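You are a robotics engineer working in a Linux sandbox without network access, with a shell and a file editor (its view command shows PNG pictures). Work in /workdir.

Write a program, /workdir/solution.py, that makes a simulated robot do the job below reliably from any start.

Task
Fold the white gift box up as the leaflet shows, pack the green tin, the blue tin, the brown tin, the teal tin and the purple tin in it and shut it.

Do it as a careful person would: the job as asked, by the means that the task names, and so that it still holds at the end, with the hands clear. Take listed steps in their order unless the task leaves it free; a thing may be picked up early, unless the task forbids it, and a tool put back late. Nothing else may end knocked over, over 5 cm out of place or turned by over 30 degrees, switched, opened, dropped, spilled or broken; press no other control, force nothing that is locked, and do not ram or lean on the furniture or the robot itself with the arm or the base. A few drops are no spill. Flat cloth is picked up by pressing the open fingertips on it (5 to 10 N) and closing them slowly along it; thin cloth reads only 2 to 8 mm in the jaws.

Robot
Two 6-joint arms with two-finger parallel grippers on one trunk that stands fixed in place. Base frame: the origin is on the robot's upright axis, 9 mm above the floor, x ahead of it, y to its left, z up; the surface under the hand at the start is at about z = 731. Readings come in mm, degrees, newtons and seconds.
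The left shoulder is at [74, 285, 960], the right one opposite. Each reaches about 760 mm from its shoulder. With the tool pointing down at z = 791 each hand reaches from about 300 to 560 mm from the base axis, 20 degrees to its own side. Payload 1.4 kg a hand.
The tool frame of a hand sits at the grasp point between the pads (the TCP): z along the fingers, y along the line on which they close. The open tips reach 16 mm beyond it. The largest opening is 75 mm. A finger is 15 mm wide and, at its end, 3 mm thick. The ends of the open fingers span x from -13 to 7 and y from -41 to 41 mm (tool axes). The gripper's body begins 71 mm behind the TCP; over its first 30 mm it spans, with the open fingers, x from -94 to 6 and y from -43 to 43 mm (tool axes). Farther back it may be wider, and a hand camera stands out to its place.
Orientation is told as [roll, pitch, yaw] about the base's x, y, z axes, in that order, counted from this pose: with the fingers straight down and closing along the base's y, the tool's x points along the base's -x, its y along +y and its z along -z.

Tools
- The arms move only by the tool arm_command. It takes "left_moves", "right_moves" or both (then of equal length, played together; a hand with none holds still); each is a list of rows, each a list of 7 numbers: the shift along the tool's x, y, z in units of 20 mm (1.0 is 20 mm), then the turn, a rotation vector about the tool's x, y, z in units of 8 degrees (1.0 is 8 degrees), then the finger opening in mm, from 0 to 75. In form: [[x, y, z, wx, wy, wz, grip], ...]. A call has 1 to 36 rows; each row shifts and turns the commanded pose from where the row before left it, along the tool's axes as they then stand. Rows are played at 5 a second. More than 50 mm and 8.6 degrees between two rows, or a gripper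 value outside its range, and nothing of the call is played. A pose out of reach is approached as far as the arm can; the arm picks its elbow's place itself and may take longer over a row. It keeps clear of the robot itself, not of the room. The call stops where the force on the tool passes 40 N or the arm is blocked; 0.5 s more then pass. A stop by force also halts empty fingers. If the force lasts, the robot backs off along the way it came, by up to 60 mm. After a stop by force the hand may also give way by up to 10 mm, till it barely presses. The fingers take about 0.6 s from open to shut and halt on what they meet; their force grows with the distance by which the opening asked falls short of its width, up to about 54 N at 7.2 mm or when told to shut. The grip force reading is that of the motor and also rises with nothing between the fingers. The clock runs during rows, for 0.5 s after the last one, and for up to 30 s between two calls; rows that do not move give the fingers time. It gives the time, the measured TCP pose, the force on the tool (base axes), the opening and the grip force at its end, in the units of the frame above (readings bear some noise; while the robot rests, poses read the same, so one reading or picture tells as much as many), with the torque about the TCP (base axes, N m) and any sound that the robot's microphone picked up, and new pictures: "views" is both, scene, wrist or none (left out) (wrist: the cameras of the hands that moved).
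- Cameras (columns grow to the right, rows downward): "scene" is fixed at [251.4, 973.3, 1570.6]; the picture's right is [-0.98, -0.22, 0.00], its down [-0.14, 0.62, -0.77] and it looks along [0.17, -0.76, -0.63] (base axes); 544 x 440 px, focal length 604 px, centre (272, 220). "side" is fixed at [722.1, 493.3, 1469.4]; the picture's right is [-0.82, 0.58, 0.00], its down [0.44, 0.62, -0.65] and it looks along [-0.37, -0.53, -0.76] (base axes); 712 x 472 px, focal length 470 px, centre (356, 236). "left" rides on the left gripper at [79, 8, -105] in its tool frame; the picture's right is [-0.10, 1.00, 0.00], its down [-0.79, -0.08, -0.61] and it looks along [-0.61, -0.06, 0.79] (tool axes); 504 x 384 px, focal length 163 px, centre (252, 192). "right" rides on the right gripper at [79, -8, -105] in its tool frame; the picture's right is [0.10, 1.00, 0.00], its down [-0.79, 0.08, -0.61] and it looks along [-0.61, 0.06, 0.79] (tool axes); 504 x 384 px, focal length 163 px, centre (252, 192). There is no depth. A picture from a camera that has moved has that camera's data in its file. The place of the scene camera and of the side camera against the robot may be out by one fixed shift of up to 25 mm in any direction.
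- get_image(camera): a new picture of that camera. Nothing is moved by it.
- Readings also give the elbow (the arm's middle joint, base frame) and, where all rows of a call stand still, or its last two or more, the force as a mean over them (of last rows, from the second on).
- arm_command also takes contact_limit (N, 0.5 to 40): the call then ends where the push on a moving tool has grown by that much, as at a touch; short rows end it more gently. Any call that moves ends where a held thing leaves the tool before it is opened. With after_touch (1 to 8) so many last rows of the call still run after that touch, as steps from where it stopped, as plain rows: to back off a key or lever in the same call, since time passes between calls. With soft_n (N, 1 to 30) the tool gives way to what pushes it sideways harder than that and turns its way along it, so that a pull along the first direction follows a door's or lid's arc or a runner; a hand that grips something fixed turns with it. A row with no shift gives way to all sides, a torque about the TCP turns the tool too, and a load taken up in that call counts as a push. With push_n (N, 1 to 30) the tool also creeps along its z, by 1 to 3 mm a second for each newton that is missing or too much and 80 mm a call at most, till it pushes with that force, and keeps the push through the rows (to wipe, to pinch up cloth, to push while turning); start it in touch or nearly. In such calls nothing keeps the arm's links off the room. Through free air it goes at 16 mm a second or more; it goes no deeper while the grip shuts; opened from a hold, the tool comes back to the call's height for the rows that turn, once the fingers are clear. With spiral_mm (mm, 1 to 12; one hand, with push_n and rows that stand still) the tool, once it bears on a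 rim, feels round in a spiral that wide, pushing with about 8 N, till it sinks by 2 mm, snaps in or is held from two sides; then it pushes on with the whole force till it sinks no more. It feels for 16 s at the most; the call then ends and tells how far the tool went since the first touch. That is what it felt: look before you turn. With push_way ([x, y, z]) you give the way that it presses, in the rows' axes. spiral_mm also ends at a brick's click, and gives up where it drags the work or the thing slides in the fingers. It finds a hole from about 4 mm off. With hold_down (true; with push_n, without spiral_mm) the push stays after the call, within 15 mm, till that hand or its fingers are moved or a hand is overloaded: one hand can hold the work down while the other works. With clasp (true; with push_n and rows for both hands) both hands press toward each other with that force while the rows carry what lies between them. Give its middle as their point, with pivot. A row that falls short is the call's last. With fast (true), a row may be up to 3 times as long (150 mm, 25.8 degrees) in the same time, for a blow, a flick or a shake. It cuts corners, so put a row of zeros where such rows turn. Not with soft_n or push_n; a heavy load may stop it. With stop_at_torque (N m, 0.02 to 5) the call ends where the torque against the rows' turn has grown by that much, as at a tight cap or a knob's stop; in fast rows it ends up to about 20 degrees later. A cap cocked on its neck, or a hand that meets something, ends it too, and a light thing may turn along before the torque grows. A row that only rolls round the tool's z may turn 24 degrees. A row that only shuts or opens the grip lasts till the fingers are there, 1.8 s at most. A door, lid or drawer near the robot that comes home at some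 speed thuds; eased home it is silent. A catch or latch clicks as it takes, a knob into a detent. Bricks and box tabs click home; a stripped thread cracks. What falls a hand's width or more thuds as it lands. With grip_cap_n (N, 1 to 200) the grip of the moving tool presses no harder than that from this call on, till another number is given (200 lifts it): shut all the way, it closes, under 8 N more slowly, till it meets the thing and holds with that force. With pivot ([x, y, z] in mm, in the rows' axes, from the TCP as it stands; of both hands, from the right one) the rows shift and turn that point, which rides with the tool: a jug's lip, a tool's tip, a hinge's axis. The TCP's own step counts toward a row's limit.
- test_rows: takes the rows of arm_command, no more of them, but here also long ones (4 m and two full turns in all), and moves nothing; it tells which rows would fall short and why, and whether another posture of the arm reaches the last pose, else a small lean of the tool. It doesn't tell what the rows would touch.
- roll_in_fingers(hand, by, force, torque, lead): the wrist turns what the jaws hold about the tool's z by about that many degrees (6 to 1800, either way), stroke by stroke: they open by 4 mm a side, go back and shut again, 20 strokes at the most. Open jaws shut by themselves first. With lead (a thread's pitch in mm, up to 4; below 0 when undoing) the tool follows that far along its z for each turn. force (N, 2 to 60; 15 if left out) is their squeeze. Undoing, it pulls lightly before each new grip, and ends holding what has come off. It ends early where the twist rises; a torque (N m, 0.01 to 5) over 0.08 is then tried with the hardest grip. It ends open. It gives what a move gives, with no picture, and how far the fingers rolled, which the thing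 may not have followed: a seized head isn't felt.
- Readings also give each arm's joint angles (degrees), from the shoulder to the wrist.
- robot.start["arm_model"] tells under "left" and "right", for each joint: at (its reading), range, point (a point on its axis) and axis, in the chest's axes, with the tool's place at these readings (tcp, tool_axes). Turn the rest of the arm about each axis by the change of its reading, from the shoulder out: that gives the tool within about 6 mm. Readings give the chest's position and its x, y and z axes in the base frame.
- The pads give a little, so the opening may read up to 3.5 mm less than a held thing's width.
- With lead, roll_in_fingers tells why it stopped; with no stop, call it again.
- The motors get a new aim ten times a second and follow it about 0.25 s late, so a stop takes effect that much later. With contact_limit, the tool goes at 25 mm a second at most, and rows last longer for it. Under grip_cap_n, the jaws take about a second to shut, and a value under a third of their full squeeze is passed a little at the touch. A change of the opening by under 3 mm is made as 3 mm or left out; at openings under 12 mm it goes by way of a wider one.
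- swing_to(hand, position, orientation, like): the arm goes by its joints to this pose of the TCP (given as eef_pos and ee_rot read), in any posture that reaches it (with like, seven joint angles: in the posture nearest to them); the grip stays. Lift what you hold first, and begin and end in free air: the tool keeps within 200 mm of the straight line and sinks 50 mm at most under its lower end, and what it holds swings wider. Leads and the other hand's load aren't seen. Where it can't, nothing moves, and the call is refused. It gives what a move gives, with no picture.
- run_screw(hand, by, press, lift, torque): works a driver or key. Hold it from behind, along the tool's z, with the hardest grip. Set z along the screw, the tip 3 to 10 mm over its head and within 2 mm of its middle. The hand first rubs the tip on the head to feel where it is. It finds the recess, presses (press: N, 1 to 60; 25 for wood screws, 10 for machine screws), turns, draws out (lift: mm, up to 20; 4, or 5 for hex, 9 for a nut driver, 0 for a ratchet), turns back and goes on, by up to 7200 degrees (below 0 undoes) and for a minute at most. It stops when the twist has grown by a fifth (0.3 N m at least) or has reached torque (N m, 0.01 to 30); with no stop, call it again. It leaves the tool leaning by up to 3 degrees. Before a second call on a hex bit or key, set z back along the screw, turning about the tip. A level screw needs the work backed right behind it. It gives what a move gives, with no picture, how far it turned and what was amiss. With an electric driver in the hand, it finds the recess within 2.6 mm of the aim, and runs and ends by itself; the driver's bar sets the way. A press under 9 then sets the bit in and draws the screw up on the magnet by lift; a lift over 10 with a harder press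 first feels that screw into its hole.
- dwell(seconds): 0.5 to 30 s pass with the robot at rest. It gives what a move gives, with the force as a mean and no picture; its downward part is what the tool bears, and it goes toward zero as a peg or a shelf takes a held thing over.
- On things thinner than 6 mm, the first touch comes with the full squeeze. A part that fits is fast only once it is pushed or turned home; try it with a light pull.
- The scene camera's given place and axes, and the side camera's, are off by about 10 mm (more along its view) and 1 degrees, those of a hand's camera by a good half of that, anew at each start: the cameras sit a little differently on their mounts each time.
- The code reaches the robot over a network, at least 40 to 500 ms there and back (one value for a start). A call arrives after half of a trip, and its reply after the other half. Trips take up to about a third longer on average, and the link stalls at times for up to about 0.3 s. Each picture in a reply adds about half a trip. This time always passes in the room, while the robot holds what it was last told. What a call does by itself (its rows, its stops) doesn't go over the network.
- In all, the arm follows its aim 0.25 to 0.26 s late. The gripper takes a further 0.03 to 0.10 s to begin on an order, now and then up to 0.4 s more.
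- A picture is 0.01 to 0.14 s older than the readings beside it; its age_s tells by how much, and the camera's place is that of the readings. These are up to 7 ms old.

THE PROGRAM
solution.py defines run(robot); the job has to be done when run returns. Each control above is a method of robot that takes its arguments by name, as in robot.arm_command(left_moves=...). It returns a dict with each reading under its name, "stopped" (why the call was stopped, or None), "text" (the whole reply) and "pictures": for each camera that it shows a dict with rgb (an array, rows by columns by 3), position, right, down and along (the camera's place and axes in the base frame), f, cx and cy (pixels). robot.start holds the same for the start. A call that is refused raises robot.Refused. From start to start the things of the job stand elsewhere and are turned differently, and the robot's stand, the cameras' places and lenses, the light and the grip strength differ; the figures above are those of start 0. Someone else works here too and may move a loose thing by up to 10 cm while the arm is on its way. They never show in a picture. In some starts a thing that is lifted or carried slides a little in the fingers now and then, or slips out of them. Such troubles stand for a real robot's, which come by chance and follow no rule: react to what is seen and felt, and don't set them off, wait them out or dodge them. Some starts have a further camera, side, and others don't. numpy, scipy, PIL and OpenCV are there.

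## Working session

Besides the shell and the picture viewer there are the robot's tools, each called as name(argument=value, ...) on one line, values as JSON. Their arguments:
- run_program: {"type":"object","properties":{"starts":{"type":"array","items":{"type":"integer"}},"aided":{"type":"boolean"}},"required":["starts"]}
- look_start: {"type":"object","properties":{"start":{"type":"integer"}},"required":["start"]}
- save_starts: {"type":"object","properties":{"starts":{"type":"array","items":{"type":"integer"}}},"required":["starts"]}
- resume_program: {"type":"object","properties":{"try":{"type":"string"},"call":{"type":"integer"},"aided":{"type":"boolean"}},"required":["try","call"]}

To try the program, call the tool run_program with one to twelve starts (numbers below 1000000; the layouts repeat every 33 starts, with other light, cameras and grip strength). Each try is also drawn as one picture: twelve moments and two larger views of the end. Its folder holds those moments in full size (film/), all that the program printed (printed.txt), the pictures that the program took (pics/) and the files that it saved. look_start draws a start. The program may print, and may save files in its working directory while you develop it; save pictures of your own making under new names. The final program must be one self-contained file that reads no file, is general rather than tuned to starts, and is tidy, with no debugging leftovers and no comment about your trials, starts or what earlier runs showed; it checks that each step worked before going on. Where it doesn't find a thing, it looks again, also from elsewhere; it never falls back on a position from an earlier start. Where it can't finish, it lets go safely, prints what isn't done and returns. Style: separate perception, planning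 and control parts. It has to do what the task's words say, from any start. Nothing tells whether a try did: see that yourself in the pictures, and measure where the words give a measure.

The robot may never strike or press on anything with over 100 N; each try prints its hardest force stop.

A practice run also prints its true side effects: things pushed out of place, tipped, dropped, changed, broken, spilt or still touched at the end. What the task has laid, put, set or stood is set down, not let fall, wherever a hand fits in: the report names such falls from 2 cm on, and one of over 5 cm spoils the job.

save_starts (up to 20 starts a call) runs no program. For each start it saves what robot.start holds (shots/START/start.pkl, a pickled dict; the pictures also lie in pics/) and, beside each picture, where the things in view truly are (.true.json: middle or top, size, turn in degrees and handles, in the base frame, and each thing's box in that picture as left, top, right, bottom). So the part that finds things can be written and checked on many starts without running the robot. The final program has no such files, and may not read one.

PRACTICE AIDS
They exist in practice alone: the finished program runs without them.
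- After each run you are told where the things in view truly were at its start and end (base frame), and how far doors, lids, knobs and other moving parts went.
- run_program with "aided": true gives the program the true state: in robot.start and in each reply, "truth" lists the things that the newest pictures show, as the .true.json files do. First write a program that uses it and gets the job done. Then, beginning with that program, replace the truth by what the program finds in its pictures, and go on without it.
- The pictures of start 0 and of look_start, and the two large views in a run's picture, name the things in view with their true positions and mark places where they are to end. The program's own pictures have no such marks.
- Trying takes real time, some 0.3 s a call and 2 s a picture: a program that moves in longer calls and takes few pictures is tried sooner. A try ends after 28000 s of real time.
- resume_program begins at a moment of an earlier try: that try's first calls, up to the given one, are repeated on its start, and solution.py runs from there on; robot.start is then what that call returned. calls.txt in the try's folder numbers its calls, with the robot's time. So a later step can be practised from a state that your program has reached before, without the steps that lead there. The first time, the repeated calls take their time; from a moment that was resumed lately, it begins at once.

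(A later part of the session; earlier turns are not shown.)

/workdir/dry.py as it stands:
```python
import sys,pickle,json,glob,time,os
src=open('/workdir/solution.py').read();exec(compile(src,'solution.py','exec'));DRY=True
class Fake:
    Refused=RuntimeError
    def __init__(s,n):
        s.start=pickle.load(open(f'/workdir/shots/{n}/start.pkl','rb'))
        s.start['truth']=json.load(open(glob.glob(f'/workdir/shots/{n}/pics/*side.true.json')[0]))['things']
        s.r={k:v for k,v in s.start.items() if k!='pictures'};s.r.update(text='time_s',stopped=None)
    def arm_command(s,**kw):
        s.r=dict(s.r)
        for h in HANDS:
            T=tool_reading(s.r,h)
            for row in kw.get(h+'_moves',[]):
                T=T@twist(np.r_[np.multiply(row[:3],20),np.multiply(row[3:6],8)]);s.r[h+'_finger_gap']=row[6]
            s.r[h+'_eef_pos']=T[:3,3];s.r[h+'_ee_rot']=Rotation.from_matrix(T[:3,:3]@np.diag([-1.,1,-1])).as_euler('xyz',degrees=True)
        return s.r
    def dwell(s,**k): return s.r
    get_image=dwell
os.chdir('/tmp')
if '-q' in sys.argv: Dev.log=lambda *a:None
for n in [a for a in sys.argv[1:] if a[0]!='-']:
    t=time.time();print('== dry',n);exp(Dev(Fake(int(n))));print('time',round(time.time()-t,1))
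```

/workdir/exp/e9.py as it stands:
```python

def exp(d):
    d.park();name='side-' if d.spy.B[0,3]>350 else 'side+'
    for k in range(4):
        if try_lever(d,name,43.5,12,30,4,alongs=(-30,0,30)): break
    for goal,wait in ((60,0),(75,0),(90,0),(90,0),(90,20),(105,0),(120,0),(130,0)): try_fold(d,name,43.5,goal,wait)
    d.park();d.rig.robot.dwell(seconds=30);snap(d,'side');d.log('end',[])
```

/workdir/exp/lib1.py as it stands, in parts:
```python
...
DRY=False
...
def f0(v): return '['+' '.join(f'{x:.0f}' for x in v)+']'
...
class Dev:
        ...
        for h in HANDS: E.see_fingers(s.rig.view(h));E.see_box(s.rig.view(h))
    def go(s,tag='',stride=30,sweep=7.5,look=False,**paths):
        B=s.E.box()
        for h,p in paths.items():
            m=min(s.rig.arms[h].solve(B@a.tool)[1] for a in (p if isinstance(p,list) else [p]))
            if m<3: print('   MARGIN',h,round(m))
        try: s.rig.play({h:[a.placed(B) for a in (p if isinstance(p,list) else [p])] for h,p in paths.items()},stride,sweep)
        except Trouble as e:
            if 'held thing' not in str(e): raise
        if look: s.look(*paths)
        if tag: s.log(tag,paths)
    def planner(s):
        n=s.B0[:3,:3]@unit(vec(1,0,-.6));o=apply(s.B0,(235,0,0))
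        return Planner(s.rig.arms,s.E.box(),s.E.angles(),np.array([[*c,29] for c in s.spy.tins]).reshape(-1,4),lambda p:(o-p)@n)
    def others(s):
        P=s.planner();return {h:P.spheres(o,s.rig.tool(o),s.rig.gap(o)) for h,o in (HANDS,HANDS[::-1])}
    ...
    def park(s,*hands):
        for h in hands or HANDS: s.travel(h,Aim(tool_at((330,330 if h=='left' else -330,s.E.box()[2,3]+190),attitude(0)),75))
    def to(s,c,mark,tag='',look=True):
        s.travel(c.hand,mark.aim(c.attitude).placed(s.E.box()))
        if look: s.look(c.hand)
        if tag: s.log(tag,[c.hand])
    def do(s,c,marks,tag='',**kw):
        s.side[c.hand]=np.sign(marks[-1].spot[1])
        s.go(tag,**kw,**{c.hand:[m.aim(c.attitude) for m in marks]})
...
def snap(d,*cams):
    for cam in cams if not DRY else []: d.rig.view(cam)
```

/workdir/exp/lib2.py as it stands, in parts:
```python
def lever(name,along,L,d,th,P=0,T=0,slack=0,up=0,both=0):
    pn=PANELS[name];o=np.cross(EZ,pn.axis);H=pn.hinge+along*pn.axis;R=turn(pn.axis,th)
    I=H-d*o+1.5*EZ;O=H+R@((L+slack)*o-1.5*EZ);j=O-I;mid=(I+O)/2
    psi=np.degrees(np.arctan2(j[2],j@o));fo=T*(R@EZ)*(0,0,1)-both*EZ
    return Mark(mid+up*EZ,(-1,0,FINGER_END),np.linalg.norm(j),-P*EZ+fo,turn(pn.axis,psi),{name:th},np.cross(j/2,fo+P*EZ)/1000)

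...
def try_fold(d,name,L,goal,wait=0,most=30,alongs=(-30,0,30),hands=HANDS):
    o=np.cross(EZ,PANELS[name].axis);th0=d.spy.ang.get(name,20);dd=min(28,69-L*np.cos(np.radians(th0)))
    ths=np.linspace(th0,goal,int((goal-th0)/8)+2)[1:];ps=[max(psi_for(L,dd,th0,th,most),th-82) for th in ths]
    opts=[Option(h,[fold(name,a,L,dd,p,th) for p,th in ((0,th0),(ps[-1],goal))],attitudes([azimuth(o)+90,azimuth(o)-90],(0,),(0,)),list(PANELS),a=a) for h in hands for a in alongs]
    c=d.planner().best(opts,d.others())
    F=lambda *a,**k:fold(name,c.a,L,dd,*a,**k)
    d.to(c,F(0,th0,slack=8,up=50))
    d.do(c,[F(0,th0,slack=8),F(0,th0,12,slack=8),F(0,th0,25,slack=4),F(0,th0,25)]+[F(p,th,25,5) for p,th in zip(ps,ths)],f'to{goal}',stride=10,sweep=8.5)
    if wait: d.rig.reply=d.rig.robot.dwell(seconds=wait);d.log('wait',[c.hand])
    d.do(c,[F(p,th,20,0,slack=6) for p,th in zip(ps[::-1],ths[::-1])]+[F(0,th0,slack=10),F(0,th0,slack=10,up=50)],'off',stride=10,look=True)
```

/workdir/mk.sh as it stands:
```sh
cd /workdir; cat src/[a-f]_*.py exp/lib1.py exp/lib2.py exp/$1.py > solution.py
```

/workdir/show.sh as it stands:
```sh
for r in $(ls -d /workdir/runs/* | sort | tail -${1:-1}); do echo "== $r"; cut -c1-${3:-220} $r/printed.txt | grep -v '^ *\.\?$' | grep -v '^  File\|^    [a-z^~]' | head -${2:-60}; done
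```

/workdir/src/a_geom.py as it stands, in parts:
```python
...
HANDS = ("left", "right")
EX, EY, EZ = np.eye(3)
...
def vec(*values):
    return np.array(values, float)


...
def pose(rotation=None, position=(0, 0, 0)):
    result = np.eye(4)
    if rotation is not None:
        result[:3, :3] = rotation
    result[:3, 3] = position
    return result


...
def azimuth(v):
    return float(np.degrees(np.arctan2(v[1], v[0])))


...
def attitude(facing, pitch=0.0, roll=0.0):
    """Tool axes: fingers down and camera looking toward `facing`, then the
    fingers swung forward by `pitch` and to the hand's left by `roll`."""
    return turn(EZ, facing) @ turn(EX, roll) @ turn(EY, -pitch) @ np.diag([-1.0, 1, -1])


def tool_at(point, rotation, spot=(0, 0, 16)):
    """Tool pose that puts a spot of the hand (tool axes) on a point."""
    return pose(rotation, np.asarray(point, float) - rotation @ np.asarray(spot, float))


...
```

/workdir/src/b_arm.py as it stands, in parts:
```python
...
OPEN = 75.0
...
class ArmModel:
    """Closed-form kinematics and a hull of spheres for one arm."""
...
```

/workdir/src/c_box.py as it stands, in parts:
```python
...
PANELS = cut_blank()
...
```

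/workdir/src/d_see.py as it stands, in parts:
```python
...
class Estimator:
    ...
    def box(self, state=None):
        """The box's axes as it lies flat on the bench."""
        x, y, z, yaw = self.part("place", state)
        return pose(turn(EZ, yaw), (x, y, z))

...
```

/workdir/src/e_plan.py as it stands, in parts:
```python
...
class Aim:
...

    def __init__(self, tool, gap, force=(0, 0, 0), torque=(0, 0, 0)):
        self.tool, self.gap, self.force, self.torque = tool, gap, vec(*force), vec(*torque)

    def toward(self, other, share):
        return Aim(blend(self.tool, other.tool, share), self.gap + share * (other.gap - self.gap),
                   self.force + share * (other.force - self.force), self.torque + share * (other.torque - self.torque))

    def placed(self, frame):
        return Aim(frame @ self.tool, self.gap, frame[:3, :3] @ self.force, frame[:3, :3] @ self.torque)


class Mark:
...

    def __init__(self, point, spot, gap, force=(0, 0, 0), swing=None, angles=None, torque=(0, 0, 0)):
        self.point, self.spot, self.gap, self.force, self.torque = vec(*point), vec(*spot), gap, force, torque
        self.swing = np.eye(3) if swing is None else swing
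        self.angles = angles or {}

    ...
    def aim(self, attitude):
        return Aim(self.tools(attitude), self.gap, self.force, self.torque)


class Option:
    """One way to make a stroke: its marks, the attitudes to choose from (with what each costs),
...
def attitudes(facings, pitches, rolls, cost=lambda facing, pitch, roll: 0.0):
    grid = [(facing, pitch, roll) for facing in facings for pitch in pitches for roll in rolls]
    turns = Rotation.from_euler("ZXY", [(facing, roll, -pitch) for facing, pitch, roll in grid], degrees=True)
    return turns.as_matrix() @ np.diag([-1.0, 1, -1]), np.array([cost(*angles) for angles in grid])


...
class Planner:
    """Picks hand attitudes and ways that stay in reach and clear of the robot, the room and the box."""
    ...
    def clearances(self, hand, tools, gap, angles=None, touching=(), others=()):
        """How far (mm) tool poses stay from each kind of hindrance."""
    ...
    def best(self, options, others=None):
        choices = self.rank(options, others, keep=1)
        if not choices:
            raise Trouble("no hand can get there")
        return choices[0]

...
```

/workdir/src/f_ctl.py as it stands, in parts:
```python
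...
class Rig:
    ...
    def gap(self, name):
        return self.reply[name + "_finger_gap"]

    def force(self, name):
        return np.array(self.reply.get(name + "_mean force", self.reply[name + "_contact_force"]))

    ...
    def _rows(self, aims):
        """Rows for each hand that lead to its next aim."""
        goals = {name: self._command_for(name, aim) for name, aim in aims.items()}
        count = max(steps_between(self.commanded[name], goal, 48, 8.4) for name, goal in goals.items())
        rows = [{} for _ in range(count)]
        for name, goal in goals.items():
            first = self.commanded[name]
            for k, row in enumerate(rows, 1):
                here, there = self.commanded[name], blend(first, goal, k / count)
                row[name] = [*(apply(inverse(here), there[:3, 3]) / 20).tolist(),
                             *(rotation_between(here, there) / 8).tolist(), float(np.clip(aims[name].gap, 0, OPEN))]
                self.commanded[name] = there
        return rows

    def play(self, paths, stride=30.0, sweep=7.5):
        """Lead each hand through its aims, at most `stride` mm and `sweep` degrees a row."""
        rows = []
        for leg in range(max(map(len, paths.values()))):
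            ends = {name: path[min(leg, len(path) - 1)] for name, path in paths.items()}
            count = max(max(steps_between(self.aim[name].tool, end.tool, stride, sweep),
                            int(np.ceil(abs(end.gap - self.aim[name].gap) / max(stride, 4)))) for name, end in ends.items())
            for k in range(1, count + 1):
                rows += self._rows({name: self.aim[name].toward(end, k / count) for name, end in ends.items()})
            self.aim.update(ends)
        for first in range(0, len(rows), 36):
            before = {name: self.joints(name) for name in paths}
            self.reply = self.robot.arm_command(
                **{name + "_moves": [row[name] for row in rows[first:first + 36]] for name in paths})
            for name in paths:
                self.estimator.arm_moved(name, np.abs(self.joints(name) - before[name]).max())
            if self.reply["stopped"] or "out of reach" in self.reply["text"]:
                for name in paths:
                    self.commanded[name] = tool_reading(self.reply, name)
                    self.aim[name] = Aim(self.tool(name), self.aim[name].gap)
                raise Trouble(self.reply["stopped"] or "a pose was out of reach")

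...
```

run_program(starts=[14], aided=true)

```text
start 14: the program ran to its end; ended at 50 s after 26 calls; force stops 1, the hardest at 40 N; side effects: glass box is still touched; glass box right side is still touched; picture: runs/020_start14/film.png
truly, at the start (base frame, mm): white gift box middle [323.0, 41.0, 736.0], turned 13.0 degrees; tin middle [549.0, -232.0, 748.0], turned 150.0 degrees; white gift box inside top [323.0, 43.0, 738.0], turned 13.0 degrees; tin middle [298.0, -249.0, 748.0], turned -148.0 degrees; tin middle [445.0, -188.0, 748.0], turned 1.0 degrees; tin middle [611.0, -139.0, 748.0], turned 53.0 degrees; tin middle [472.0, -290.0, 748.0], turned 2.0 degrees; white gift box left side middle [213.0, 16.0, 736.0], turned to 0.0 degrees (shut 90.0, open 0.0); white gift box front wall middle [349.0, -74.0, 736.0], turned to -0.0 degrees (shut 90.0, open 0.0); white gift box left front ear middle [240.0, -101.0, 736.0], turned to 0.0 degrees (shut 90.0, open 0.0); white gift box wall top middle [355.0, -98.0, 736.0], turned to 0.0 degrees (shut 90.0, open 0.0); driftwood stick middle [301.0, -421.0, 743.0], turned -91.0 degrees; white gift box inner wall middle [360.0, -122.0, 736.0], turned to 0.0 degrees (shut 90.0, open 0.0); white gift box left back ear middle [187.0, 131.0, 736.0], turned to 0.0 degrees (shut 90.0, open 0.0); white gift box back wall middle [297.0, 157.0, 736.0], turned to -0.0 degrees (shut 90.0, open 0.0); driftwood stick middle [361.0, -434.0, 743.0], turned -90.0 degrees
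truly, at the end (base frame, mm): white gift box middle [294.0, 35.0, 736.0], turned 10.0 degrees; tin middle [549.0, -232.0, 748.0], turned 150.0 degrees; white gift box inside top [294.0, 37.0, 738.0], turned 10.0 degrees; tin middle [298.0, -249.0, 748.0], turned -148.0 degrees; tin middle [445.0, -188.0, 748.0], turned 1.0 degrees; tin middle [611.0, -139.0, 748.0], turned 53.0 degrees; tin middle [472.0, -290.0, 748.0], turned 2.0 degrees; white gift box right side middle [393.0, 53.0, 756.0], turned to 64.8 degrees (shut 90.0, open 0.0); white gift box right back ear middle [372.0, 169.0, 756.0], turned to 0.0 degrees (shut 90.0, open 0.0); white gift box back wall middle [273.0, 151.0, 736.0], turned to 0.0 degrees (shut 90.0, open 0.0); white gift box right front ear middle [415.0, -65.0, 756.0], turned to 0.0 degrees (shut 90.0, open 0.0); white gift box front wall middle [315.0, -81.0, 736.0], turned to 0.3 degrees (shut 90.0, open 0.0); white gift box wall top middle [320.0, -106.0, 737.0], turned to -0.0 degrees (shut 90.0, open 0.0); white gift box left side middle [183.0, 15.0, 736.0], turned to 0.2 degrees (shut 90.0, open 0.0); white gift box right lid wing middle [354.0, 284.0, 736.0], turned to 0.0 degrees (shut 90.0, open 0.0); white gift box left back ear middle [162.0, 130.0, 736.0], turned to 0.2 degrees (shut 90.0, open 0.0)
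truly, parts that move: white gift box left side turns from 90 (shut) to 0 (open) degrees: 0 at the start, 0 to 0.2 on the way, 0.2 at the end; white gift box front wall turns from 90 (shut) to 0 (open) degrees: -0 at the start, -0 to 0.3 on the way, 0.3 at the end; white gift box left front ear turns from 90 (shut) to 0 (open) degrees: 0 at the start, 0 to 0 on the way, 0 at the end; white gift box wall top turns from 90 (shut) to 0 (open) degrees: 0 at the start, 0 to 0 on the way, -0 at the end; white gift box inner wall turns from 90 (shut) to 0 (open) degrees: 0 at the start, 0 to 0 on the way, 0 at the end; white gift box left back ear turns from 90 (shut) to 0 (open) degrees: 0 at the start, 0 to 0.2 on the way, 0.2 at the end; white gift box back wall turns from 90 (shut) to 0 (open) degrees: -0 at the start, -0 to 0.1 on the way, 0 at the end; white gift box right lid wing turns from 90 (shut) to 0 (open) degrees: 0 at the start, 0 to 0 on the way, 0 at the end
                                                                                                                                                                                                                                                                                                                                                                                                                                                                                                                                                                                                                                                                                                                                                                                                                                                                                                                                                                                                                                                                                                                                                                                                                                                                                                                                                                                                                                                                       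                                                                                                                                                                                                                                                                                                                                                                                                                                                                                                                                                                                                                                                                                                                                                                                                                                                                                                                                                                                                                                                                                                                           .
```

```bash
cd /workdir && ./show.sh 1
```

```text
== /workdir/runs/020_start14
-- side+ left 12 30 4 (6, 13, 20, 27, 34, 41) 3.1
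5 in | l aim[109 31 2] at[107.8 34.5 -2.3] F[0 -1 25] M[-22 -15 1] g53.7/7 [325 42 736 13 0] 
   !! 6 ['stopped in row 6 (left hand): the held thing left the tool; the commanded pose is now the measured one']
6 up | l aim[110 32 21] at[109.7 31.5 20.8] F[1 -1 1] M[3 -5 -1] g41.1/0 [321 41 736 13 0] side+=14
8 off | l aim[111 31 59] at[109.4 33.4 51.5] F[2 -2 -1] M[-3 -7 -3] g52.0/0 [318 40 736 12 0] side+=14
11 to60 | l aim[91 31 17] at[87.8 29.9 15.5] F[-1 1 25] M[-4 80 -2] g60.6/0 [314 39 736 12 0] side+=47
13 off | l aim[107 32 53] at[102.9 33.1 44.7] F[-0 0 -2] M[-3 -2 0] g73.2/0 [314 39 736 12 0] side+=19
16 to75 | l aim[88 31 17] at[85.4 29.7 14.3] F[-0 1 25] M[5 73 -1] g55.2/0 [306 38 736 11 0] side+=51
18 off | l aim[108 31 53] at[104.5 31.8 45.1] F[-1 -0 0] M[1 -3 2] g73.2/0 [306 38 736 11 0] side+=22
21 to90 | l aim[84 31 15] at[84.6 28.9 13.3] F[-0 3 25] M[-1 42 -2] g47.6/3 [298 36 736 11 0] side+=65
23 off | l aim[109 32 53] at[105.5 33.1 46.5] F[-3 4 1] M[-2 -6 -2] g74.4/0 [297 36 736 11 0] side+=32
   !! 26 ['stops so far: 1, the hardest at 40 N', 'stopped in row 16 (left hand): the force on the tool passed its limit at 40 N (the readings are from after the stop); the commanded pose is now the measured one']
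r "a pose was out of reach") <run_path>.Trouble: stopped in row 16 (left hand): the force on the tool passed its limit at 40 N (the readings are from after the stop); the commanded pose is now the measured one 
```

```bash
cd /workdir && python3 - <<'E'
s=open('exp/lib2.py').read()
s=s.replace('''+[F(p,th,25,5) for p,th in zip(ps,ths)],f'to{goal}',stride=10,sweep=8.5)''','''+late([F(0,th0,22)]+[F(p,th,22,6) for p,th in zip(ps,ths)]),f'to{goal}',stride=14,sweep=8.5)''').replace('F(0,th0,25,slack=4),F(0,th0,25)','F(0,th0,22,slack=4)').replace('most=30','most=38')
s+='''
def late(marks):
    import copy
    out=[copy.copy(m) for m in marks+marks[-1:]]
    for m,b in zip(out[1:],marks): m.gap=b.gap
    return out
'''
open('exp/lib2.py','w').write(s)
E
sed -i 's/((60,0),(75,0),(90,0),(90,0),(90,20),(105,0),(120,0),(130,0))/((95,0),(95,20),(110,0),(125,0),(125,0))/' exp/e9.py
./mk.sh e9; python3 dry.py -q 14
```

```text
== dry 14
-- side+ left 12 30 4 (6, 13, 20, 27, 34, 41) 3.1
-- side+ left 12 30 4 (6, 13, 20, 27, 34, 41) 3.1
-- side+ left 12 30 4 (6, 13, 20, 27, 34, 41) 3.1
-- side+ left 12 30 4 (6, 13, 20, 27, 34, 41) 3.1
time 0.5
```

run_program(starts=[14], aided=true)

```text
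start 14: the program ran to its end; ended at 114 s after 50 calls; force stops 1, the hardest at 40 N; side effects: glass box is still touched; picture: runs/021_start14/film.png
truly, at the start (base frame, mm): white gift box middle [323.0, 41.0, 736.0], turned 13.0 degrees; tin middle [549.0, -232.0, 748.0], turned 150.0 degrees; white gift box inside top [323.0, 43.0, 738.0], turned 13.0 degrees; tin middle [298.0, -249.0, 748.0], turned -148.0 degrees; tin middle [445.0, -188.0, 748.0], turned 1.0 degrees; tin middle [611.0, -139.0, 748.0], turned 53.0 degrees; tin middle [472.0, -290.0, 748.0], turned 2.0 degrees; white gift box left side middle [213.0, 16.0, 736.0], turned to 0.0 degrees (shut 90.0, open 0.0); white gift box front wall middle [349.0, -74.0, 736.0], turned to -0.0 degrees (shut 90.0, open 0.0); white gift box left front ear middle [240.0, -101.0, 736.0], turned to 0.0 degrees (shut 90.0, open 0.0); white gift box wall top middle [355.0, -98.0, 736.0], turned to 0.0 degrees (shut 90.0, open 0.0); driftwood stick middle [301.0, -421.0, 743.0], turned -91.0 degrees; white gift box inner wall middle [360.0, -122.0, 736.0], turned to 0.0 degrees (shut 90.0, open 0.0); white gift box left back ear middle [187.0, 131.0, 736.0], turned to 0.0 degrees (shut 90.0, open 0.0); white gift box back wall middle [297.0, 157.0, 736.0], turned to -0.0 degrees (shut 90.0, open 0.0); driftwood stick middle [361.0, -434.0, 743.0], turned -90.0 degrees
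truly, at the end (base frame, mm): white gift box middle [330.0, 39.0, 736.0], turned 13.0 degrees; tin middle [549.0, -232.0, 748.0], turned 150.0 degrees; white gift box inside top [329.0, 41.0, 738.0], turned 13.0 degrees; tin middle [298.0, -249.0, 748.0], turned -148.0 degrees; tin middle [445.0, -188.0, 748.0], turned 1.0 degrees; tin middle [611.0, -139.0, 748.0], turned 53.0 degrees; tin middle [472.0, -290.0, 748.0], turned 2.0 degrees; white gift box right side middle [440.0, 64.0, 740.0], turned to 8.6 degrees (shut 90.0, open 0.0); white gift box right back ear middle [414.0, 178.0, 739.0], turned to 0.0 degrees (shut 90.0, open 0.0); white gift box back wall middle [304.0, 154.0, 736.0], turned to 0.0 degrees (shut 90.0, open 0.0); white gift box right front ear middle [466.0, -54.0, 740.0], turned to 0.0 degrees (shut 90.0, open 0.0); white gift box front wall middle [356.0, -76.0, 736.0], turned to 0.1 degrees (shut 90.0, open 0.0); white gift box wall top middle [361.0, -101.0, 736.0], turned to -0.0 degrees (shut 90.0, open 0.0); white gift box right lid wing middle [380.0, 290.0, 736.0], turned to 0.0 degrees (shut 90.0, open 0.0); white gift box left side middle [219.0, 14.0, 736.0], turned to 0.0 degrees (shut 90.0, open 0.0); driftwood stick middle [301.0, -421.0, 743.0], turned -91.0 degrees
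truly, parts that move: white gift box left side turns from 90 (shut) to 0 (open) degrees: 0 at the start, 0 to 0 on the way, 0 at the end; white gift box front wall turns from 90 (shut) to 0 (open) degrees: -0 at the start, -0 to 0.2 on the way, 0.1 at the end; white gift box left front ear turns from 90 (shut) to 0 (open) degrees: 0 at the start, 0 to 0 on the way, 0 at the end; white gift box wall top turns from 90 (shut) to 0 (open) degrees: 0 at the start, 0 to 0 on the way, -0 at the end; white gift box inner wall turns from 90 (shut) to 0 (open) degrees: 0 at the start, 0 to 0 on the way, 0 at the end; white gift box left back ear turns from 90 (shut) to 0 (open) degrees: 0 at the start, 0 to 0 on the way, 0 at the end; white gift box back wall turns from 90 (shut) to 0 (open) degrees: -0 at the start, -0 to 0.1 on the way, 0 at the end; white gift box right lid wing turns from 90 (shut) to 0 (open) degrees: 0 at the start, 0 to 0 on the way, 0 at the end
                                                                                                                                                                                                                                                                                                                                                                                                                                                                                                                                                                                                                                                                                                                                                                                                                                                                                                                                                                                                                                                                                                                                                                                                                                                                                                                                                                                                                                                                               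                                                                                                                                                                                                                                                                                                                                                                                                                                                                                                                                                                                                                                                                                                                                                                                                                                                                                                                                                                                                                                                                                                                   .
```

```bash
cd /workdir && ./show.sh 1
```

```text
== /workdir/runs/021_start14
-- side+ left 12 30 4 (6, 13, 20, 27, 34, 41) 3.1
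5 in | l aim[109 31 2] at[108.4 33.3 -2.3] F[0 -1 25] M[-16 -7 0] g53.0/7 [326 42 736 13 0] 
6 up | l aim[109 31 16] at[103.1 31.2 12.9] F[-4 1 27] M[-0 42 -1] g39.4/0 [322 41 736 13 0] 
8 off | l aim[110 30 59] at[109.7 31.2 58.2] F[1 1 0] M[-4 -2 -4] g52.6/0 [322 41 736 13 0] 
-- side+ left 12 30 4 (6, 13, 20, 27, 34, 41) 3.1
11 in | l aim[109 31 2] at[108.4 33.2 -1.9] F[-2 -0 25] M[-20 -50 -2] g52.6/0 [324 41 736 13 0] 
12 up | l aim[109 31 16] at[102.7 31.0 13.0] F[-4 1 29] M[-3 47 -8] g39.4/0 [321 41 736 13 0] 
14 off | l aim[110 31 59] at[111.3 31.5 60.1] F[-1 0 -2] M[-2 -4 4] g52.6/0 [321 41 736 13 0] 
-- side+ left 12 30 4 (6, 13, 20, 27, 34, 41) 3.1
17 in | l aim[109 31 2] at[108.4 32.4 -1.6] F[-2 -0 25] M[-27 -52 -4] g52.6/1 [323 41 736 13 0] 
18 up | l aim[109 31 16] at[102.0 31.0 13.2] F[-3 1 28] M[3 42 -9] g39.8/0 [320 40 736 12 0] 
20 off | l aim[110 31 59] at[111.0 31.6 60.4] F[0 -0 -2] M[-1 -5 1] g51.7/0 [320 40 736 12 0] 
-- side+ left 12 30 4 (6, 13, 20, 27, 34, 41) 3.1
23 in | l aim[109 31 2] at[107.9 32.5 -1.7] F[-1 -0 25] M[-8 -21 1] g53.6/4 [322 41 736 13 0] 
24 up | l aim[109 31 16] at[101.3 30.3 13.1] F[-5 0 28] M[1 50 -7] g39.6/0 [319 40 736 12 0] side+=8
26 off | l aim[110 30 59] at[110.1 31.7 59.6] F[0 -1 -1] M[-3 -3 -3] g51.7/0 [320 41 736 12 0] side+=8
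29 to95 | l aim[83 31 17] at[79.3 30.3 15.5] F[-3 1 22] M[-1 39 -3] g43.8/0 [322 40 736 13 0] side+=9
31 off | l aim[101 32 53] at[101.1 31.9 53.5] F[-1 -0 -1] M[1 -6 -1] g74.0/0 [322 40 736 13 0] side+=9
34 to95 | l aim[83 31 17] at[79.9 30.4 15.1] F[-4 1 23] M[-4 39 1] g43.8/0 [324 40 736 13 0] side+=10
35 wait | l aim[83 31 17] at[80.0 30.4 15.2] F[-2 1 23] M[2 39 -1] g43.8/0 [324 40 736 13 0] side+=10
37 off | l aim[102 32 53] at[101.7 31.6 53.4] F[-1 1 -1] M[2 2 1] g74.8/0 [324 40 736 13 0] side+=10
40 to110 | l aim[79 31 14] at[76.5 29.5 11.4] F[-3 1 26] M[-3 31 -4] g32.9/0 [327 40 736 13 0] side+=9
42 off | l aim[101 33 53] at[101.9 34.2 54.3] F[-4 3 -0] M[-2 -9 0] g72.9/0 [327 40 736 13 0] side+=9
45 to125 | l aim[75 31 12] at[73.5 30.1 9.5] F[-2 1 25] M[-3 13 -4] g23.7/0 [330 39 736 13 0] side+=9
47 off | l aim[99 32 53] at[100.5 31.4 54.8] F[-1 1 -1] M[-1 -3 4] g73.7/0 [330 39 736 13 0] side+=9
   !! 50 ['stops so far: 1, the hardest at 40 N', 'stopped in row 6 (left hand): the force on the tool passed its limit at 40 N (the readings are from after the stop); the commanded pose is now the measured one']
or "a pose was out of reach") <run_path>.Trouble: stopped in row 6 (left hand): the force on the tool passed its limit at 40 N (the readings are from after the stop); the commanded pose is now the measured one 
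```

```bash
cd /workdir && python3 - <<'E'
p='src/e_plan.py';s=open(p).read()
s=s.replace('''torque=(0, 0, 0)):
        self.tool, self.gap, self.force, self.torque = tool, gap, vec(*force), vec(*torque)''','''torque=(0, 0, 0), shut=False):
        self.tool, self.gap, self.force, self.torque, self.shut = tool, gap, vec(*force), vec(*torque), shut''')
s=s.replace('''self.torque + share * (other.torque - self.torque))''','''self.torque + share * (other.torque - self.torque),
                   other.shut)''').replace('frame[:3, :3] @ self.torque)','frame[:3, :3] @ self.torque, self.shut)')
s=s.replace('angles=None, torque=(0, 0, 0)):','angles=None, torque=(0, 0, 0), shut=False):').replace('self.angles = angles or {}','self.angles, self.shut = angles or {}, shut').replace('self.force, self.torque)\n','self.force, self.torque, self.shut)\n')
open(p,'w').write(s)
p='src/f_ctl.py';s=open(p).read()
s=s.replace('float(np.clip(aims[name].gap, 0, OPEN))]','''
                             0.0 if aims[name].shut else float(np.clip(aims[name].gap, 0, OPEN))]''')
s=s.replace('def play(self, paths, stride=30.0, sweep=7.5):','def play(self, paths, stride=30.0, sweep=7.5, **options):').replace('for name in paths})\n            for name in paths:\n                self.est','for name in paths}, **options)\n            for name in paths:\n                self.est')
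open(p,'w').write(s)
p='exp/lib1.py';s=open(p).read()
s=s.replace("def go(s,tag='',stride=30,sweep=7.5,look=False,**paths):","def go(s,tag='',stride=30,sweep=7.5,look=False,cap=None,**paths):").replace("},stride,sweep)","},stride,sweep,**({'grip_cap_n':cap} if cap else {}))")
open(p,'w').write(s)
E
cat > exp/e10.py <<'E'
def lev(name,along,L,d,th,P=0,T=0,slack=0,up=0,both=0,shut=False):
    m=lever(name,along,L,d,th,P,T,slack,up,both);m.shut=shut;return m
def try_lever(d,name,L,d0,P,T,N,alongs=(-30,0,30),groups=((3,7,12,20,30,40),(50,60,70),(80,90)),both=8,hands=HANDS):
    o=np.cross(EZ,PANELS[name].axis)
    opts=[Option(h,[lever(name,a,L,d0,th) for th in (0,60)],attitudes([azimuth(o)+90,azimuth(o)-90],(0,),(0,)),list(PANELS),a=a) for h in hands for a in alongs]
    c=d.planner().best(opts,d.others());print('--',name,c.hand,d0,P,T,N)
    F=lambda *a,**k:lev(name,c.a,L,*a,**k)
    d.to(c,F(d0,0,slack=5,up=20))
    d.do(c,[F(d0,0,slack=5)]+[F(d0,0,5,both=5,slack=5)]+[F(d0,0,P-both,both=both,slack=5)]*3+[F(d0,0,P-both,both=both,shut=True)]*3,'in',stride=5,cap=N)
    for ths in groups:
        d.do(c,[F(d0-3,th,P-4,T*min(1,th/8),shut=True) for th in ths],f'up{ths[-1]}',stride=20,sweep=8.5);th=ths[-1]
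        if d.spy.ang.get(name,0)<15 and not DRY: break
    d.do(c,[F(d0,th,slack=8)]*2+[F(d0,th,slack=8,up=50)],'off',stride=12,look=True)
    return d.spy.ang.get(name,0)>3
def exp(d):
    d.park()
    for name in ('side+','side-'):
      for kw in (dict(d0=24,P=32,T=3,N=10),dict(d0=24,P=32,T=3,N=13),dict(d0=24,P=32,T=3,N=8)):
        if try_lever(d,name,43.5,groups=((3,7,12,20,30,40),(50,60),(65,70)),**kw): break
    d.park();snap(d,'scene')
E
./mk.sh e10; python3 dry.py -q 0 20
```

```text
== dry 0
-- side+ right 24 32 3 10
-- side+ right 24 32 3 13
-- side+ right 24 32 3 8
-- side- right 24 32 3 10
   MARGIN right -10
   MARGIN right -22
-- side- right 24 32 3 13Traceback (most recent call last):
  File "/workdir/dry.py", line 22, in <module>
    t=time.time();print('== dry',n);exp(Dev(Fake(int(n))));print('time',round(time.time()-t,1))
                                    ~~~^^^^^^^^^^^^^^^^^^^
  File "solution.py", line 1132, in exp
  File "solution.py", line 1121, in try_lever
  File "solution.py", line 1017, in to
  File "solution.py", line 1012, in travel
  File "solution.py", line 870, in way
Trouble: the right hand has no clear way
```

```bash
cd /workdir && cat > /tmp/m.py <<'E'
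exec(open('/workdir/dev.py').read())
s=pickle.load(open('/workdir/shots/5/start.pkl','rb'));arms={h:ArmModel(h,s) for h in HANDS}
P=Planner(arms,pose(None,(3000,0,737)),{},np.zeros((0,4)),lambda p:1e3+0*p[...,0])
rolls=np.arange(-70,71,5)
for yaw in (-15,0,15):
  print('yaw',yaw,'right hand facing 90; lean range (+ = body away from robot), rows y, cols x')
  xs=range(200,561,30);print('     ',*[f'{x:8d}' for x in xs])
  for y in (-200,-120,-60,0,60):
    row=[]
    for x in xs:
        T=np.array([tool_at((x,y,750),attitude(90+yaw,0,r),(0,0,17.7)) for r in rolls])
        c=P.clearances('right',T,40,touching=('x',));ok=(np.minimum(c['reach'],np.minimum(c['trunk'],c['bench']))>0)
        row.append(f'{rolls[ok].min():4d}:{rolls[ok].max():3d}' if ok.any() else '       -')
    print(f'{y:5d}',*row)
E
python3 /tmp/m.py
```

```text
yaw -15 right hand facing 90; lean range (+ = body away from robot), rows y, cols x
           200      230      260      290      320      350      380      410      440      470      500      530      560
 -200   15: 60   -5: 60  -25: 55  -35: 50  -45: 45  -55: 40  -60: 35  -60: 30  -60: 25  -60: 20  -60: 10  -60:  5  -60: -5
 -120   15: 60   -5: 60  -25: 55  -35: 50  -45: 40  -55: 35  -60: 30  -60: 25  -60: 20  -60: 15  -60:  5  -60: -5  -60:-10
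  -60   15: 60   -5: 55  -25: 50  -35: 45  -45: 40  -55: 35  -60: 25  -60: 20  -60: 15  -60:  5  -60: -5  -60:-10  -60:-20
    0   15: 60   -5: 55  -25: 45  -35: 40  -45: 35  -55: 25  -60: 20  -60: 10  -60:  0  -60:-10  -60:-15  -60:-25  -60:-35
   60   15: 55   -5: 45  -25: 40  -35: 30  -45: 20  -55: 10  -60:  0  -60:-10  -60:-20  -60:-30  -60:-40  -60:-50  -60:-60
yaw 0 right hand facing 90; lean range (+ = body away from robot), rows y, cols x
           200      230      260      290      320      350      380      410      440      470      500      530      560
 -200   20: 60    0: 55  -20: 50  -35: 45  -40: 40  -50: 35  -55: 30  -55: 25  -60: 20  -60: 15  -60: 10  -60:  5  -60:  0
 -120   20: 60    0: 50  -20: 45  -35: 40  -40: 35  -50: 30  -55: 30  -60: 25  -60: 20  -60: 10  -60:  5  -60:  0  -60: -5
  -60   20: 55    0: 50  -20: 45  -35: 40  -40: 35  -50: 30  -60: 25  -60: 20  -60: 10  -60:  5  -60:  0  -60:-10  -60:-15
    0   20: 45    0: 40  -20: 35  -35: 30  -40: 25  -50: 20  -60: 15  -60: 10  -60:  5  -60: -5  -60:-10  -60:-15  -60:-25
   60   20: 40    0: 35  -20: 30  -35: 20  -40: 15  -50: 10  -60:  5  -60: -5  -60:-10  -60:-15  -60:-25  -60:-30  -60:-40
yaw 15 right hand facing 90; lean range (+ = body away from robot), rows y, cols x
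           200      230      260      290      320      350      380      410      440      470      500      530      560
 -200   30: 60   10: 55  -10: 50  -30: 45  -40: 40  -45: 35  -50: 30  -55: 25  -55: 25  -60: 20  -60: 15  -60: 10  -60:  0
 -120   30: 55   10: 50  -10: 45  -30: 40  -40: 35  -45: 30  -55: 25  -55: 20  -60: 20  -60: 15  -60: 10  -60:  0  -60: -5
  -60   30: 45   10: 40  -10: 40  -30: 35  -40: 30  -45: 25  -55: 20  -60: 15  -60: 10  -60:  5  -60:  0  -60: -5  -60:-10
    0   30: 40   10: 35  -10: 30  -30: 25  -40: 25  -45: 20  -55: 15  -60: 10  -60:  5  -60:  0  -60: -5  -60:-15  -60:-20
   60   30: 30   10: 25  -10: 20  -30: 20  -40: 15  -45: 10  -55:  5  -60:  0  -60: -5  -60:-10  -60:-15  -60:-25  -60:-30
```

```bash
cd /workdir && python3 - <<'E'
s=open('exp/e10.py').read()
s=s.replace("for name in ('side+','side-'):","for name in ('side+',):").replace("groups=((3,7,12,20,30,40),(50,60),(65,70)),**kw","groups=((3,7,12,20,30,40),(50,60),(65,70),(70,)*3),**kw")
open('exp/e10.py','w').write(s)
E
./mk.sh e10; python3 dry.py -q 0 14 | grep -v '^--'
```

```text
== dry 0
time 0.3
== dry 14
time 0.3
```

run_program(starts=[14,0], aided=true)

```text
start 14: the program ran to its end; ended at 23 s after 11 calls; force stops 0; side effects: none; picture: runs/022_start14/film.png
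truly, at the start (base frame, mm): white gift box middle [323.0, 41.0, 736.0], turned 13.0 degrees; tin middle [549.0, -232.0, 748.0], turned 150.0 degrees; white gift box inside top [323.0, 43.0, 738.0], turned 13.0 degrees; tin middle [298.0, -249.0, 748.0], turned -148.0 degrees; tin middle [445.0, -188.0, 748.0], turned 1.0 degrees; tin middle [611.0, -139.0, 748.0], turned 53.0 degrees; tin middle [472.0, -290.0, 748.0], turned 2.0 degrees; white gift box left side middle [213.0, 16.0, 736.0], turned to 0.0 degrees (shut 90.0, open 0.0); white gift box front wall middle [349.0, -74.0, 736.0], turned to -0.0 degrees (shut 90.0, open 0.0); white gift box left front ear middle [240.0, -101.0, 736.0], turned to 0.0 degrees (shut 90.0, open 0.0); white gift box wall top middle [355.0, -98.0, 736.0], turned to 0.0 degrees (shut 90.0, open 0.0); driftwood stick middle [301.0, -421.0, 743.0], turned -91.0 degrees; white gift box inner wall middle [360.0, -122.0, 736.0], turned to 0.0 degrees (shut 90.0, open 0.0); white gift box left back ear middle [187.0, 131.0, 736.0], turned to 0.0 degrees (shut 90.0, open 0.0); white gift box back wall middle [297.0, 157.0, 736.0], turned to -0.0 degrees (shut 90.0, open 0.0); driftwood stick middle [361.0, -434.0, 743.0], turned -90.0 degrees
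truly, at the end (base frame, mm): white gift box middle [327.0, 42.0, 736.0], turned 13.0 degrees; tin middle [549.0, -232.0, 748.0], turned 150.0 degrees; white gift box inside top [327.0, 44.0, 738.0], turned 13.0 degrees; tin middle [298.0, -249.0, 748.0], turned -148.0 degrees; tin middle [445.0, -188.0, 748.0], turned 1.0 degrees; tin middle [611.0, -139.0, 748.0], turned 53.0 degrees; tin middle [472.0, -290.0, 748.0], turned 2.0 degrees; white gift box right lid wing middle [376.0, 294.0, 736.0], turned to 0.0 degrees (shut 90.0, open 0.0); driftwood stick middle [301.0, -421.0, 743.0], turned -91.0 degrees; white gift box lid middle [275.0, 267.0, 736.0], turned to 0.0 degrees (shut 90.0, open 0.0); driftwood stick middle [361.0, -434.0, 743.0], turned -90.0 degrees; white gift box lid flap middle [251.0, 373.0, 736.0], turned to 0.0 degrees (shut 90.0, open 0.0); driftwood stick middle [420.0, -407.0, 743.0], turned -86.0 degrees; white gift box right back ear middle [411.0, 182.0, 738.0], turned to 0.0 degrees (shut 90.0, open 0.0); white gift box back wall middle [301.0, 157.0, 736.0], turned to -0.0 degrees (shut 90.0, open 0.0); driftwood stick middle [482.0, -440.0, 743.0], turned -94.0 degrees
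truly, parts that move: white gift box left side turns from 90 (shut) to 0 (open) degrees: 0 at the start, 0 to 0 on the way, 0 at the end; white gift box front wall turns from 90 (shut) to 0 (open) degrees: -0 at the start, -0 to -0 on the way, 0 at the end; white gift box left front ear turns from 90 (shut) to 0 (open) degrees: 0 at the start, 0 to 0 on the way, 0 at the end; white gift box wall top turns from 90 (shut) to 0 (open) degrees: 0 at the start, 0 to 0 on the way, 0 at the end; white gift box inner wall turns from 90 (shut) to 0 (open) degrees: 0 at the start, 0 to 0 on the way, 0 at the end; white gift box left back ear turns from 90 (shut) to 0 (open) degrees: 0 at the start, 0 to 0 on the way, 0 at the end; white gift box back wall turns from 90 (shut) to 0 (open) degrees: -0 at the start, -0 to -0 on the way, -0 at the end; white gift box right lid wing turns from 90 (shut) to 0 (open) degrees: 0 at the start, 0 to 0 on the way, 0 at the end
                                                                                                                                                                                                                                                                                                                                                                                                                                                                                                                                                                                                                                                                                                                                                                                                                                                                                                                                                                                                                                                                                                                                                                                                                                                                                                                                                                                                                                                                                   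                                                                                                                                                                                                                                                                                                                                                                                                                                                                                                                                                                                                                                                                                                                                                                                                                                                                                                                                                                                                                                                                                                               .

start 0: the program ran to its end; ended at 44 s after 23 calls; force stops 0; side effects: none; picture: runs/022_start0/film.png
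truly, at the start (base frame, mm): white gift box middle [331.0, 12.0, 733.0], turned -9.0 degrees; tin middle [223.0, -230.0, 744.0], turned 140.0 degrees; white gift box inside top [331.0, 14.0, 734.0], turned -9.0 degrees; tin middle [330.0, -234.0, 744.0], turned 79.0 degrees; tin middle [407.0, -241.0, 744.0], turned -115.0 degrees; tin middle [578.0, -256.0, 744.0], turned -116.0 degrees; tin middle [471.0, -162.0, 744.0], turned -157.0 degrees; white gift box left side middle [219.0, 31.0, 733.0], turned to 0.0 degrees (shut 90.0, open 0.0); white gift box left back ear middle [239.0, 147.0, 733.0], turned to 0.0 degrees (shut 90.0, open 0.0); white gift box back wall middle [350.0, 129.0, 733.0], turned to -0.0 degrees (shut 90.0, open 0.0); white gift box left front ear middle [200.0, -88.0, 733.0], turned to 0.0 degrees (shut 90.0, open 0.0); white gift box front wall middle [312.0, -104.0, 733.0], turned to -0.0 degrees (shut 90.0, open 0.0); white gift box inner wall middle [304.0, -153.0, 733.0], turned to 0.0 degrees (shut 90.0, open 0.0); white gift box wall top middle [308.0, -129.0, 733.0], turned to 0.0 degrees (shut 90.0, open 0.0); driftwood stick middle [239.0, -388.0, 740.0], turned -104.0 degrees; white gift box right side middle [443.0, -6.0, 733.0], turned to 0.0 degrees (shut 90.0, open 0.0)
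truly, at the end (base frame, mm): white gift box middle [336.0, 11.0, 733.0], turned -9.0 degrees; tin middle [223.0, -230.0, 744.0], turned 140.0 degrees; white gift box inside top [337.0, 12.0, 734.0], turned -9.0 degrees; tin middle [330.0, -234.0, 744.0], turned 79.0 degrees; tin middle [407.0, -241.0, 744.0], turned -115.0 degrees; tin middle [578.0, -256.0, 744.0], turned -116.0 degrees; tin middle [471.0, -162.0, 744.0], turned -157.0 degrees; driftwood stick middle [359.0, -400.0, 740.0], turned -99.0 degrees; driftwood stick middle [295.0, -414.0, 740.0], turned -103.0 degrees; white gift box lid flap middle [389.0, 347.0, 733.0], turned to 0.0 degrees (shut 90.0, open 0.0); driftwood stick middle [239.0, -388.0, 740.0], turned -104.0 degrees; white gift box left lid wing middle [270.0, 258.0, 733.0], turned to 0.0 degrees (shut 90.0, open 0.0); white gift box lid middle [372.0, 239.0, 733.0], turned to -0.0 degrees (shut 90.0, open 0.0); driftwood stick middle [411.0, -445.0, 740.0], turned -107.0 degrees; white gift box inner wall middle [310.0, -155.0, 733.0], turned to -0.0 degrees (shut 90.0, open 0.0); driftwood stick middle [474.0, -437.0, 740.0], turned -100.0 degrees
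truly, parts that move: white gift box left side turns from 90 (shut) to 0 (open) degrees: 0 at the start, 0 to 0 on the way, 0 at the end; white gift box left back ear turns from 90 (shut) to 0 (open) degrees: 0 at the start, 0 to 0 on the way, 0 at the end; white gift box back wall turns from 90 (shut) to 0 (open) degrees: -0 at the start, -0 to -0 on the way, 0 at the end; white gift box left front ear turns from 90 (shut) to 0 (open) degrees: 0 at the start, 0 to 0 on the way, 0 at the end; white gift box front wall turns from 90 (shut) to 0 (open) degrees: -0 at the start, -0 to -0 on the way, 0 at the end; white gift box inner wall turns from 90 (shut) to 0 (open) degrees: 0 at the start, 0 to 0 on the way, -0 at the end; white gift box wall top turns from 90 (shut) to 0 (open) degrees: 0 at the start, 0 to 0 on the way, -0 at the end; white gift box right side turns from 90 (shut) to 0 (open) degrees: 0 at the start, 0 to 0.4 on the way, 0 at the end
                                                                                                                                                                                                                                                                                                                                                                                                                                                                                                                                                                                                                                                                                                                                                                                                                                                                                                                                                                                                                                                                                                                                                                                                                                                                                                                                                                                                                                                                                    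                                                                                                                                                                                                                                                                                                                                                                                                                                                                                                                                                                                                                                                                                                                                                                                                                                                                                                                                                                                                                                                                                                              .
```

```bash
cd /workdir && ./show.sh 2
```

```text
== /workdir/runs/022_start0
-- side+ right 24 32 3 10
5 in | r aim[101 -31 2] at[98.9 -35.3 -2.7] F[4 5 27] M[5 69 -15] g70.5/8 [331 12 733 -9 0] 
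6 up40 | r aim[98 -31 16] at[90.4 -32.8 11.7] F[-1 2 24] M[8 38 -2] g53.8/0 [332 12 733 -9 0] 
8 off | r aim[99 -31 68] at[94.7 -29.7 67.6] F[1 -0 -1] M[3 -7 -1] g71.6/0 [332 12 733 -9 0] 
-- side+ right 24 32 3 13
11 in | r aim[101 -31 2] at[98.3 -34.0 -2.6] F[5 5 27] M[1 60 -3] g67.6/15 [333 12 733 -9 0] 
12 up40 | r aim[98 -31 16] at[90.4 -33.4 10.6] F[-1 1 23] M[11 39 -11] g49.8/0 [334 12 733 -9 0] 
14 off | r aim[99 -31 68] at[99.1 -30.8 69.4] F[1 1 -1] M[4 -4 4] g70.9/0 [334 11 733 -9 0] 
-- side+ right 24 32 3 8
17 in | r aim[101 -31 2] at[98.8 -37.2 -3.3] F[-0 2 28] M[35 -2 0] g69.0/8 [335 11 733 -9 0] 
18 up40 | r aim[98 -31 16] at[89.9 -34.4 10.3] F[-2 2 23] M[12 36 -6] g47.3/0 [336 11 733 -9 0] 
20 off | r aim[98 -31 68] at[95.4 -30.7 68.1] F[1 1 -1] M[-1 -7 4] g71.4/0 [336 11 733 -9 0] 
== /workdir/runs/022_start14
-- side+ left 24 32 3 10
5 in | l aim[101 31 2] at[100.1 34.5 -2.6] F[3 -3 27] M[-1 31 9] g67.3/6 [325 42 736 13 0] 
6 up40 | l aim[98 31 16] at[84.9 31.9 7.3] F[-3 -1 24] M[-5 40 2] g30.6/0 [328 42 736 13 0] side+=4
8 off | l aim[95 30 68] at[95.2 31.6 69.2] F[1 -1 -2] M[-2 -7 -1] g71.4/0 [327 42 736 13 0] side+=4
```

```bash
cd /workdir && cat > exp/e11.py <<'E'
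def trial(d,c,name,d0=28,P=30,T=3,both=8,pre=2,ths=(3,6,9),close=3.1,side=0,pic=False,L=43.5,split=False):
    def F(*a,**k):
        m=lever(name,c.a,L,*a,**k)
        if len(a)>2 and a[2]>10: m.force=m.force-side*np.cross(EZ,PANELS[name].axis)
        return m
    d.do(c,[F(d0,0,slack=3,up=12)],look=True)
    dd=d0-3.1*pre
    d.do(c,[F(d0,0,slack=3,up=5),F(d0,0,slack=3),F(d0,0,5,both=5,slack=3)]+[F(d0,0,P-both,both=both,slack=3)]*2+[F(d0-3.1*k,0,P-both,both=both) for k in range(pre+1)],stride=20)
    h=c.hand;st=lambda:f'F{f0(d.E.box()[:3,:3].T@d.rig.force(h))} M{100*(d.E.box()[:3,:3].T@d.rig.reply[h+"_wrist_torque"])[1]:.0f} g{d.rig.gap(h):.1f}({d.rig.aim[h].gap:.1f})/{d.rig.reply[h+"_grip_force"]:.0f} th={d.spy.ang.get(name,0):.1f}'
    o=[st()]
    if pic: snap(d,h)
    ms=[]
    for th in ths:
        dd-=close;ms.append(F(dd,th,P-4,T*min(1,th/8)))
    for part in ([[m] for m in ms] if split else [ms]): d.do(c,part,stride=20,sweep=8.5);o.append(st())
    if pic: snap(d,h)
    d.do(c,[F(dd,th,slack=6),F(dd,0,slack=6,up=12)],stride=20)
    return ' | '.join(o)
def exp(d):
    d.park();name='side-' if d.spy.B[0,3]>350 else 'side+'
    o=np.cross(EZ,PANELS[name].axis)
    opts=[Option(h,[lever(name,a,43.5,dd,th) for dd,th in ((28,0),(3,20))],attitudes([azimuth(o)+90,azimuth(o)-90],(0,),(0,)),list(PANELS),a=a) for h in HANDS for a in (-50,50)]
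    c=d.planner().best(opts,d.others());d.to(c,lever(name,c.a,43.5,28,0,slack=3,up=20))
    for kw in (dict(pic=True),dict(split=True),dict(pre=1),dict(pre=3),dict(both=14),dict(both=3),dict(T=0),dict(T=6),dict(side=4),dict(side=-4),dict(P=22),dict(close=0),dict(d0=18),dict(ths=(9,)),dict(ths=(1,3,5,7,9))):
        print(kw,trial(d,c,name,**kw))
    d.park()
E
./mk.sh e11; python3 dry.py -q 0 | tail -2
```

```text
{'ths': (1, 3, 5, 7, 9)} F[-0 -0 -1] M1 g65.4(65.4)/0 th=0.0 | F[-0 -0 -1] M1 g49.6(49.6)/0 th=0.0
time 0.3
```

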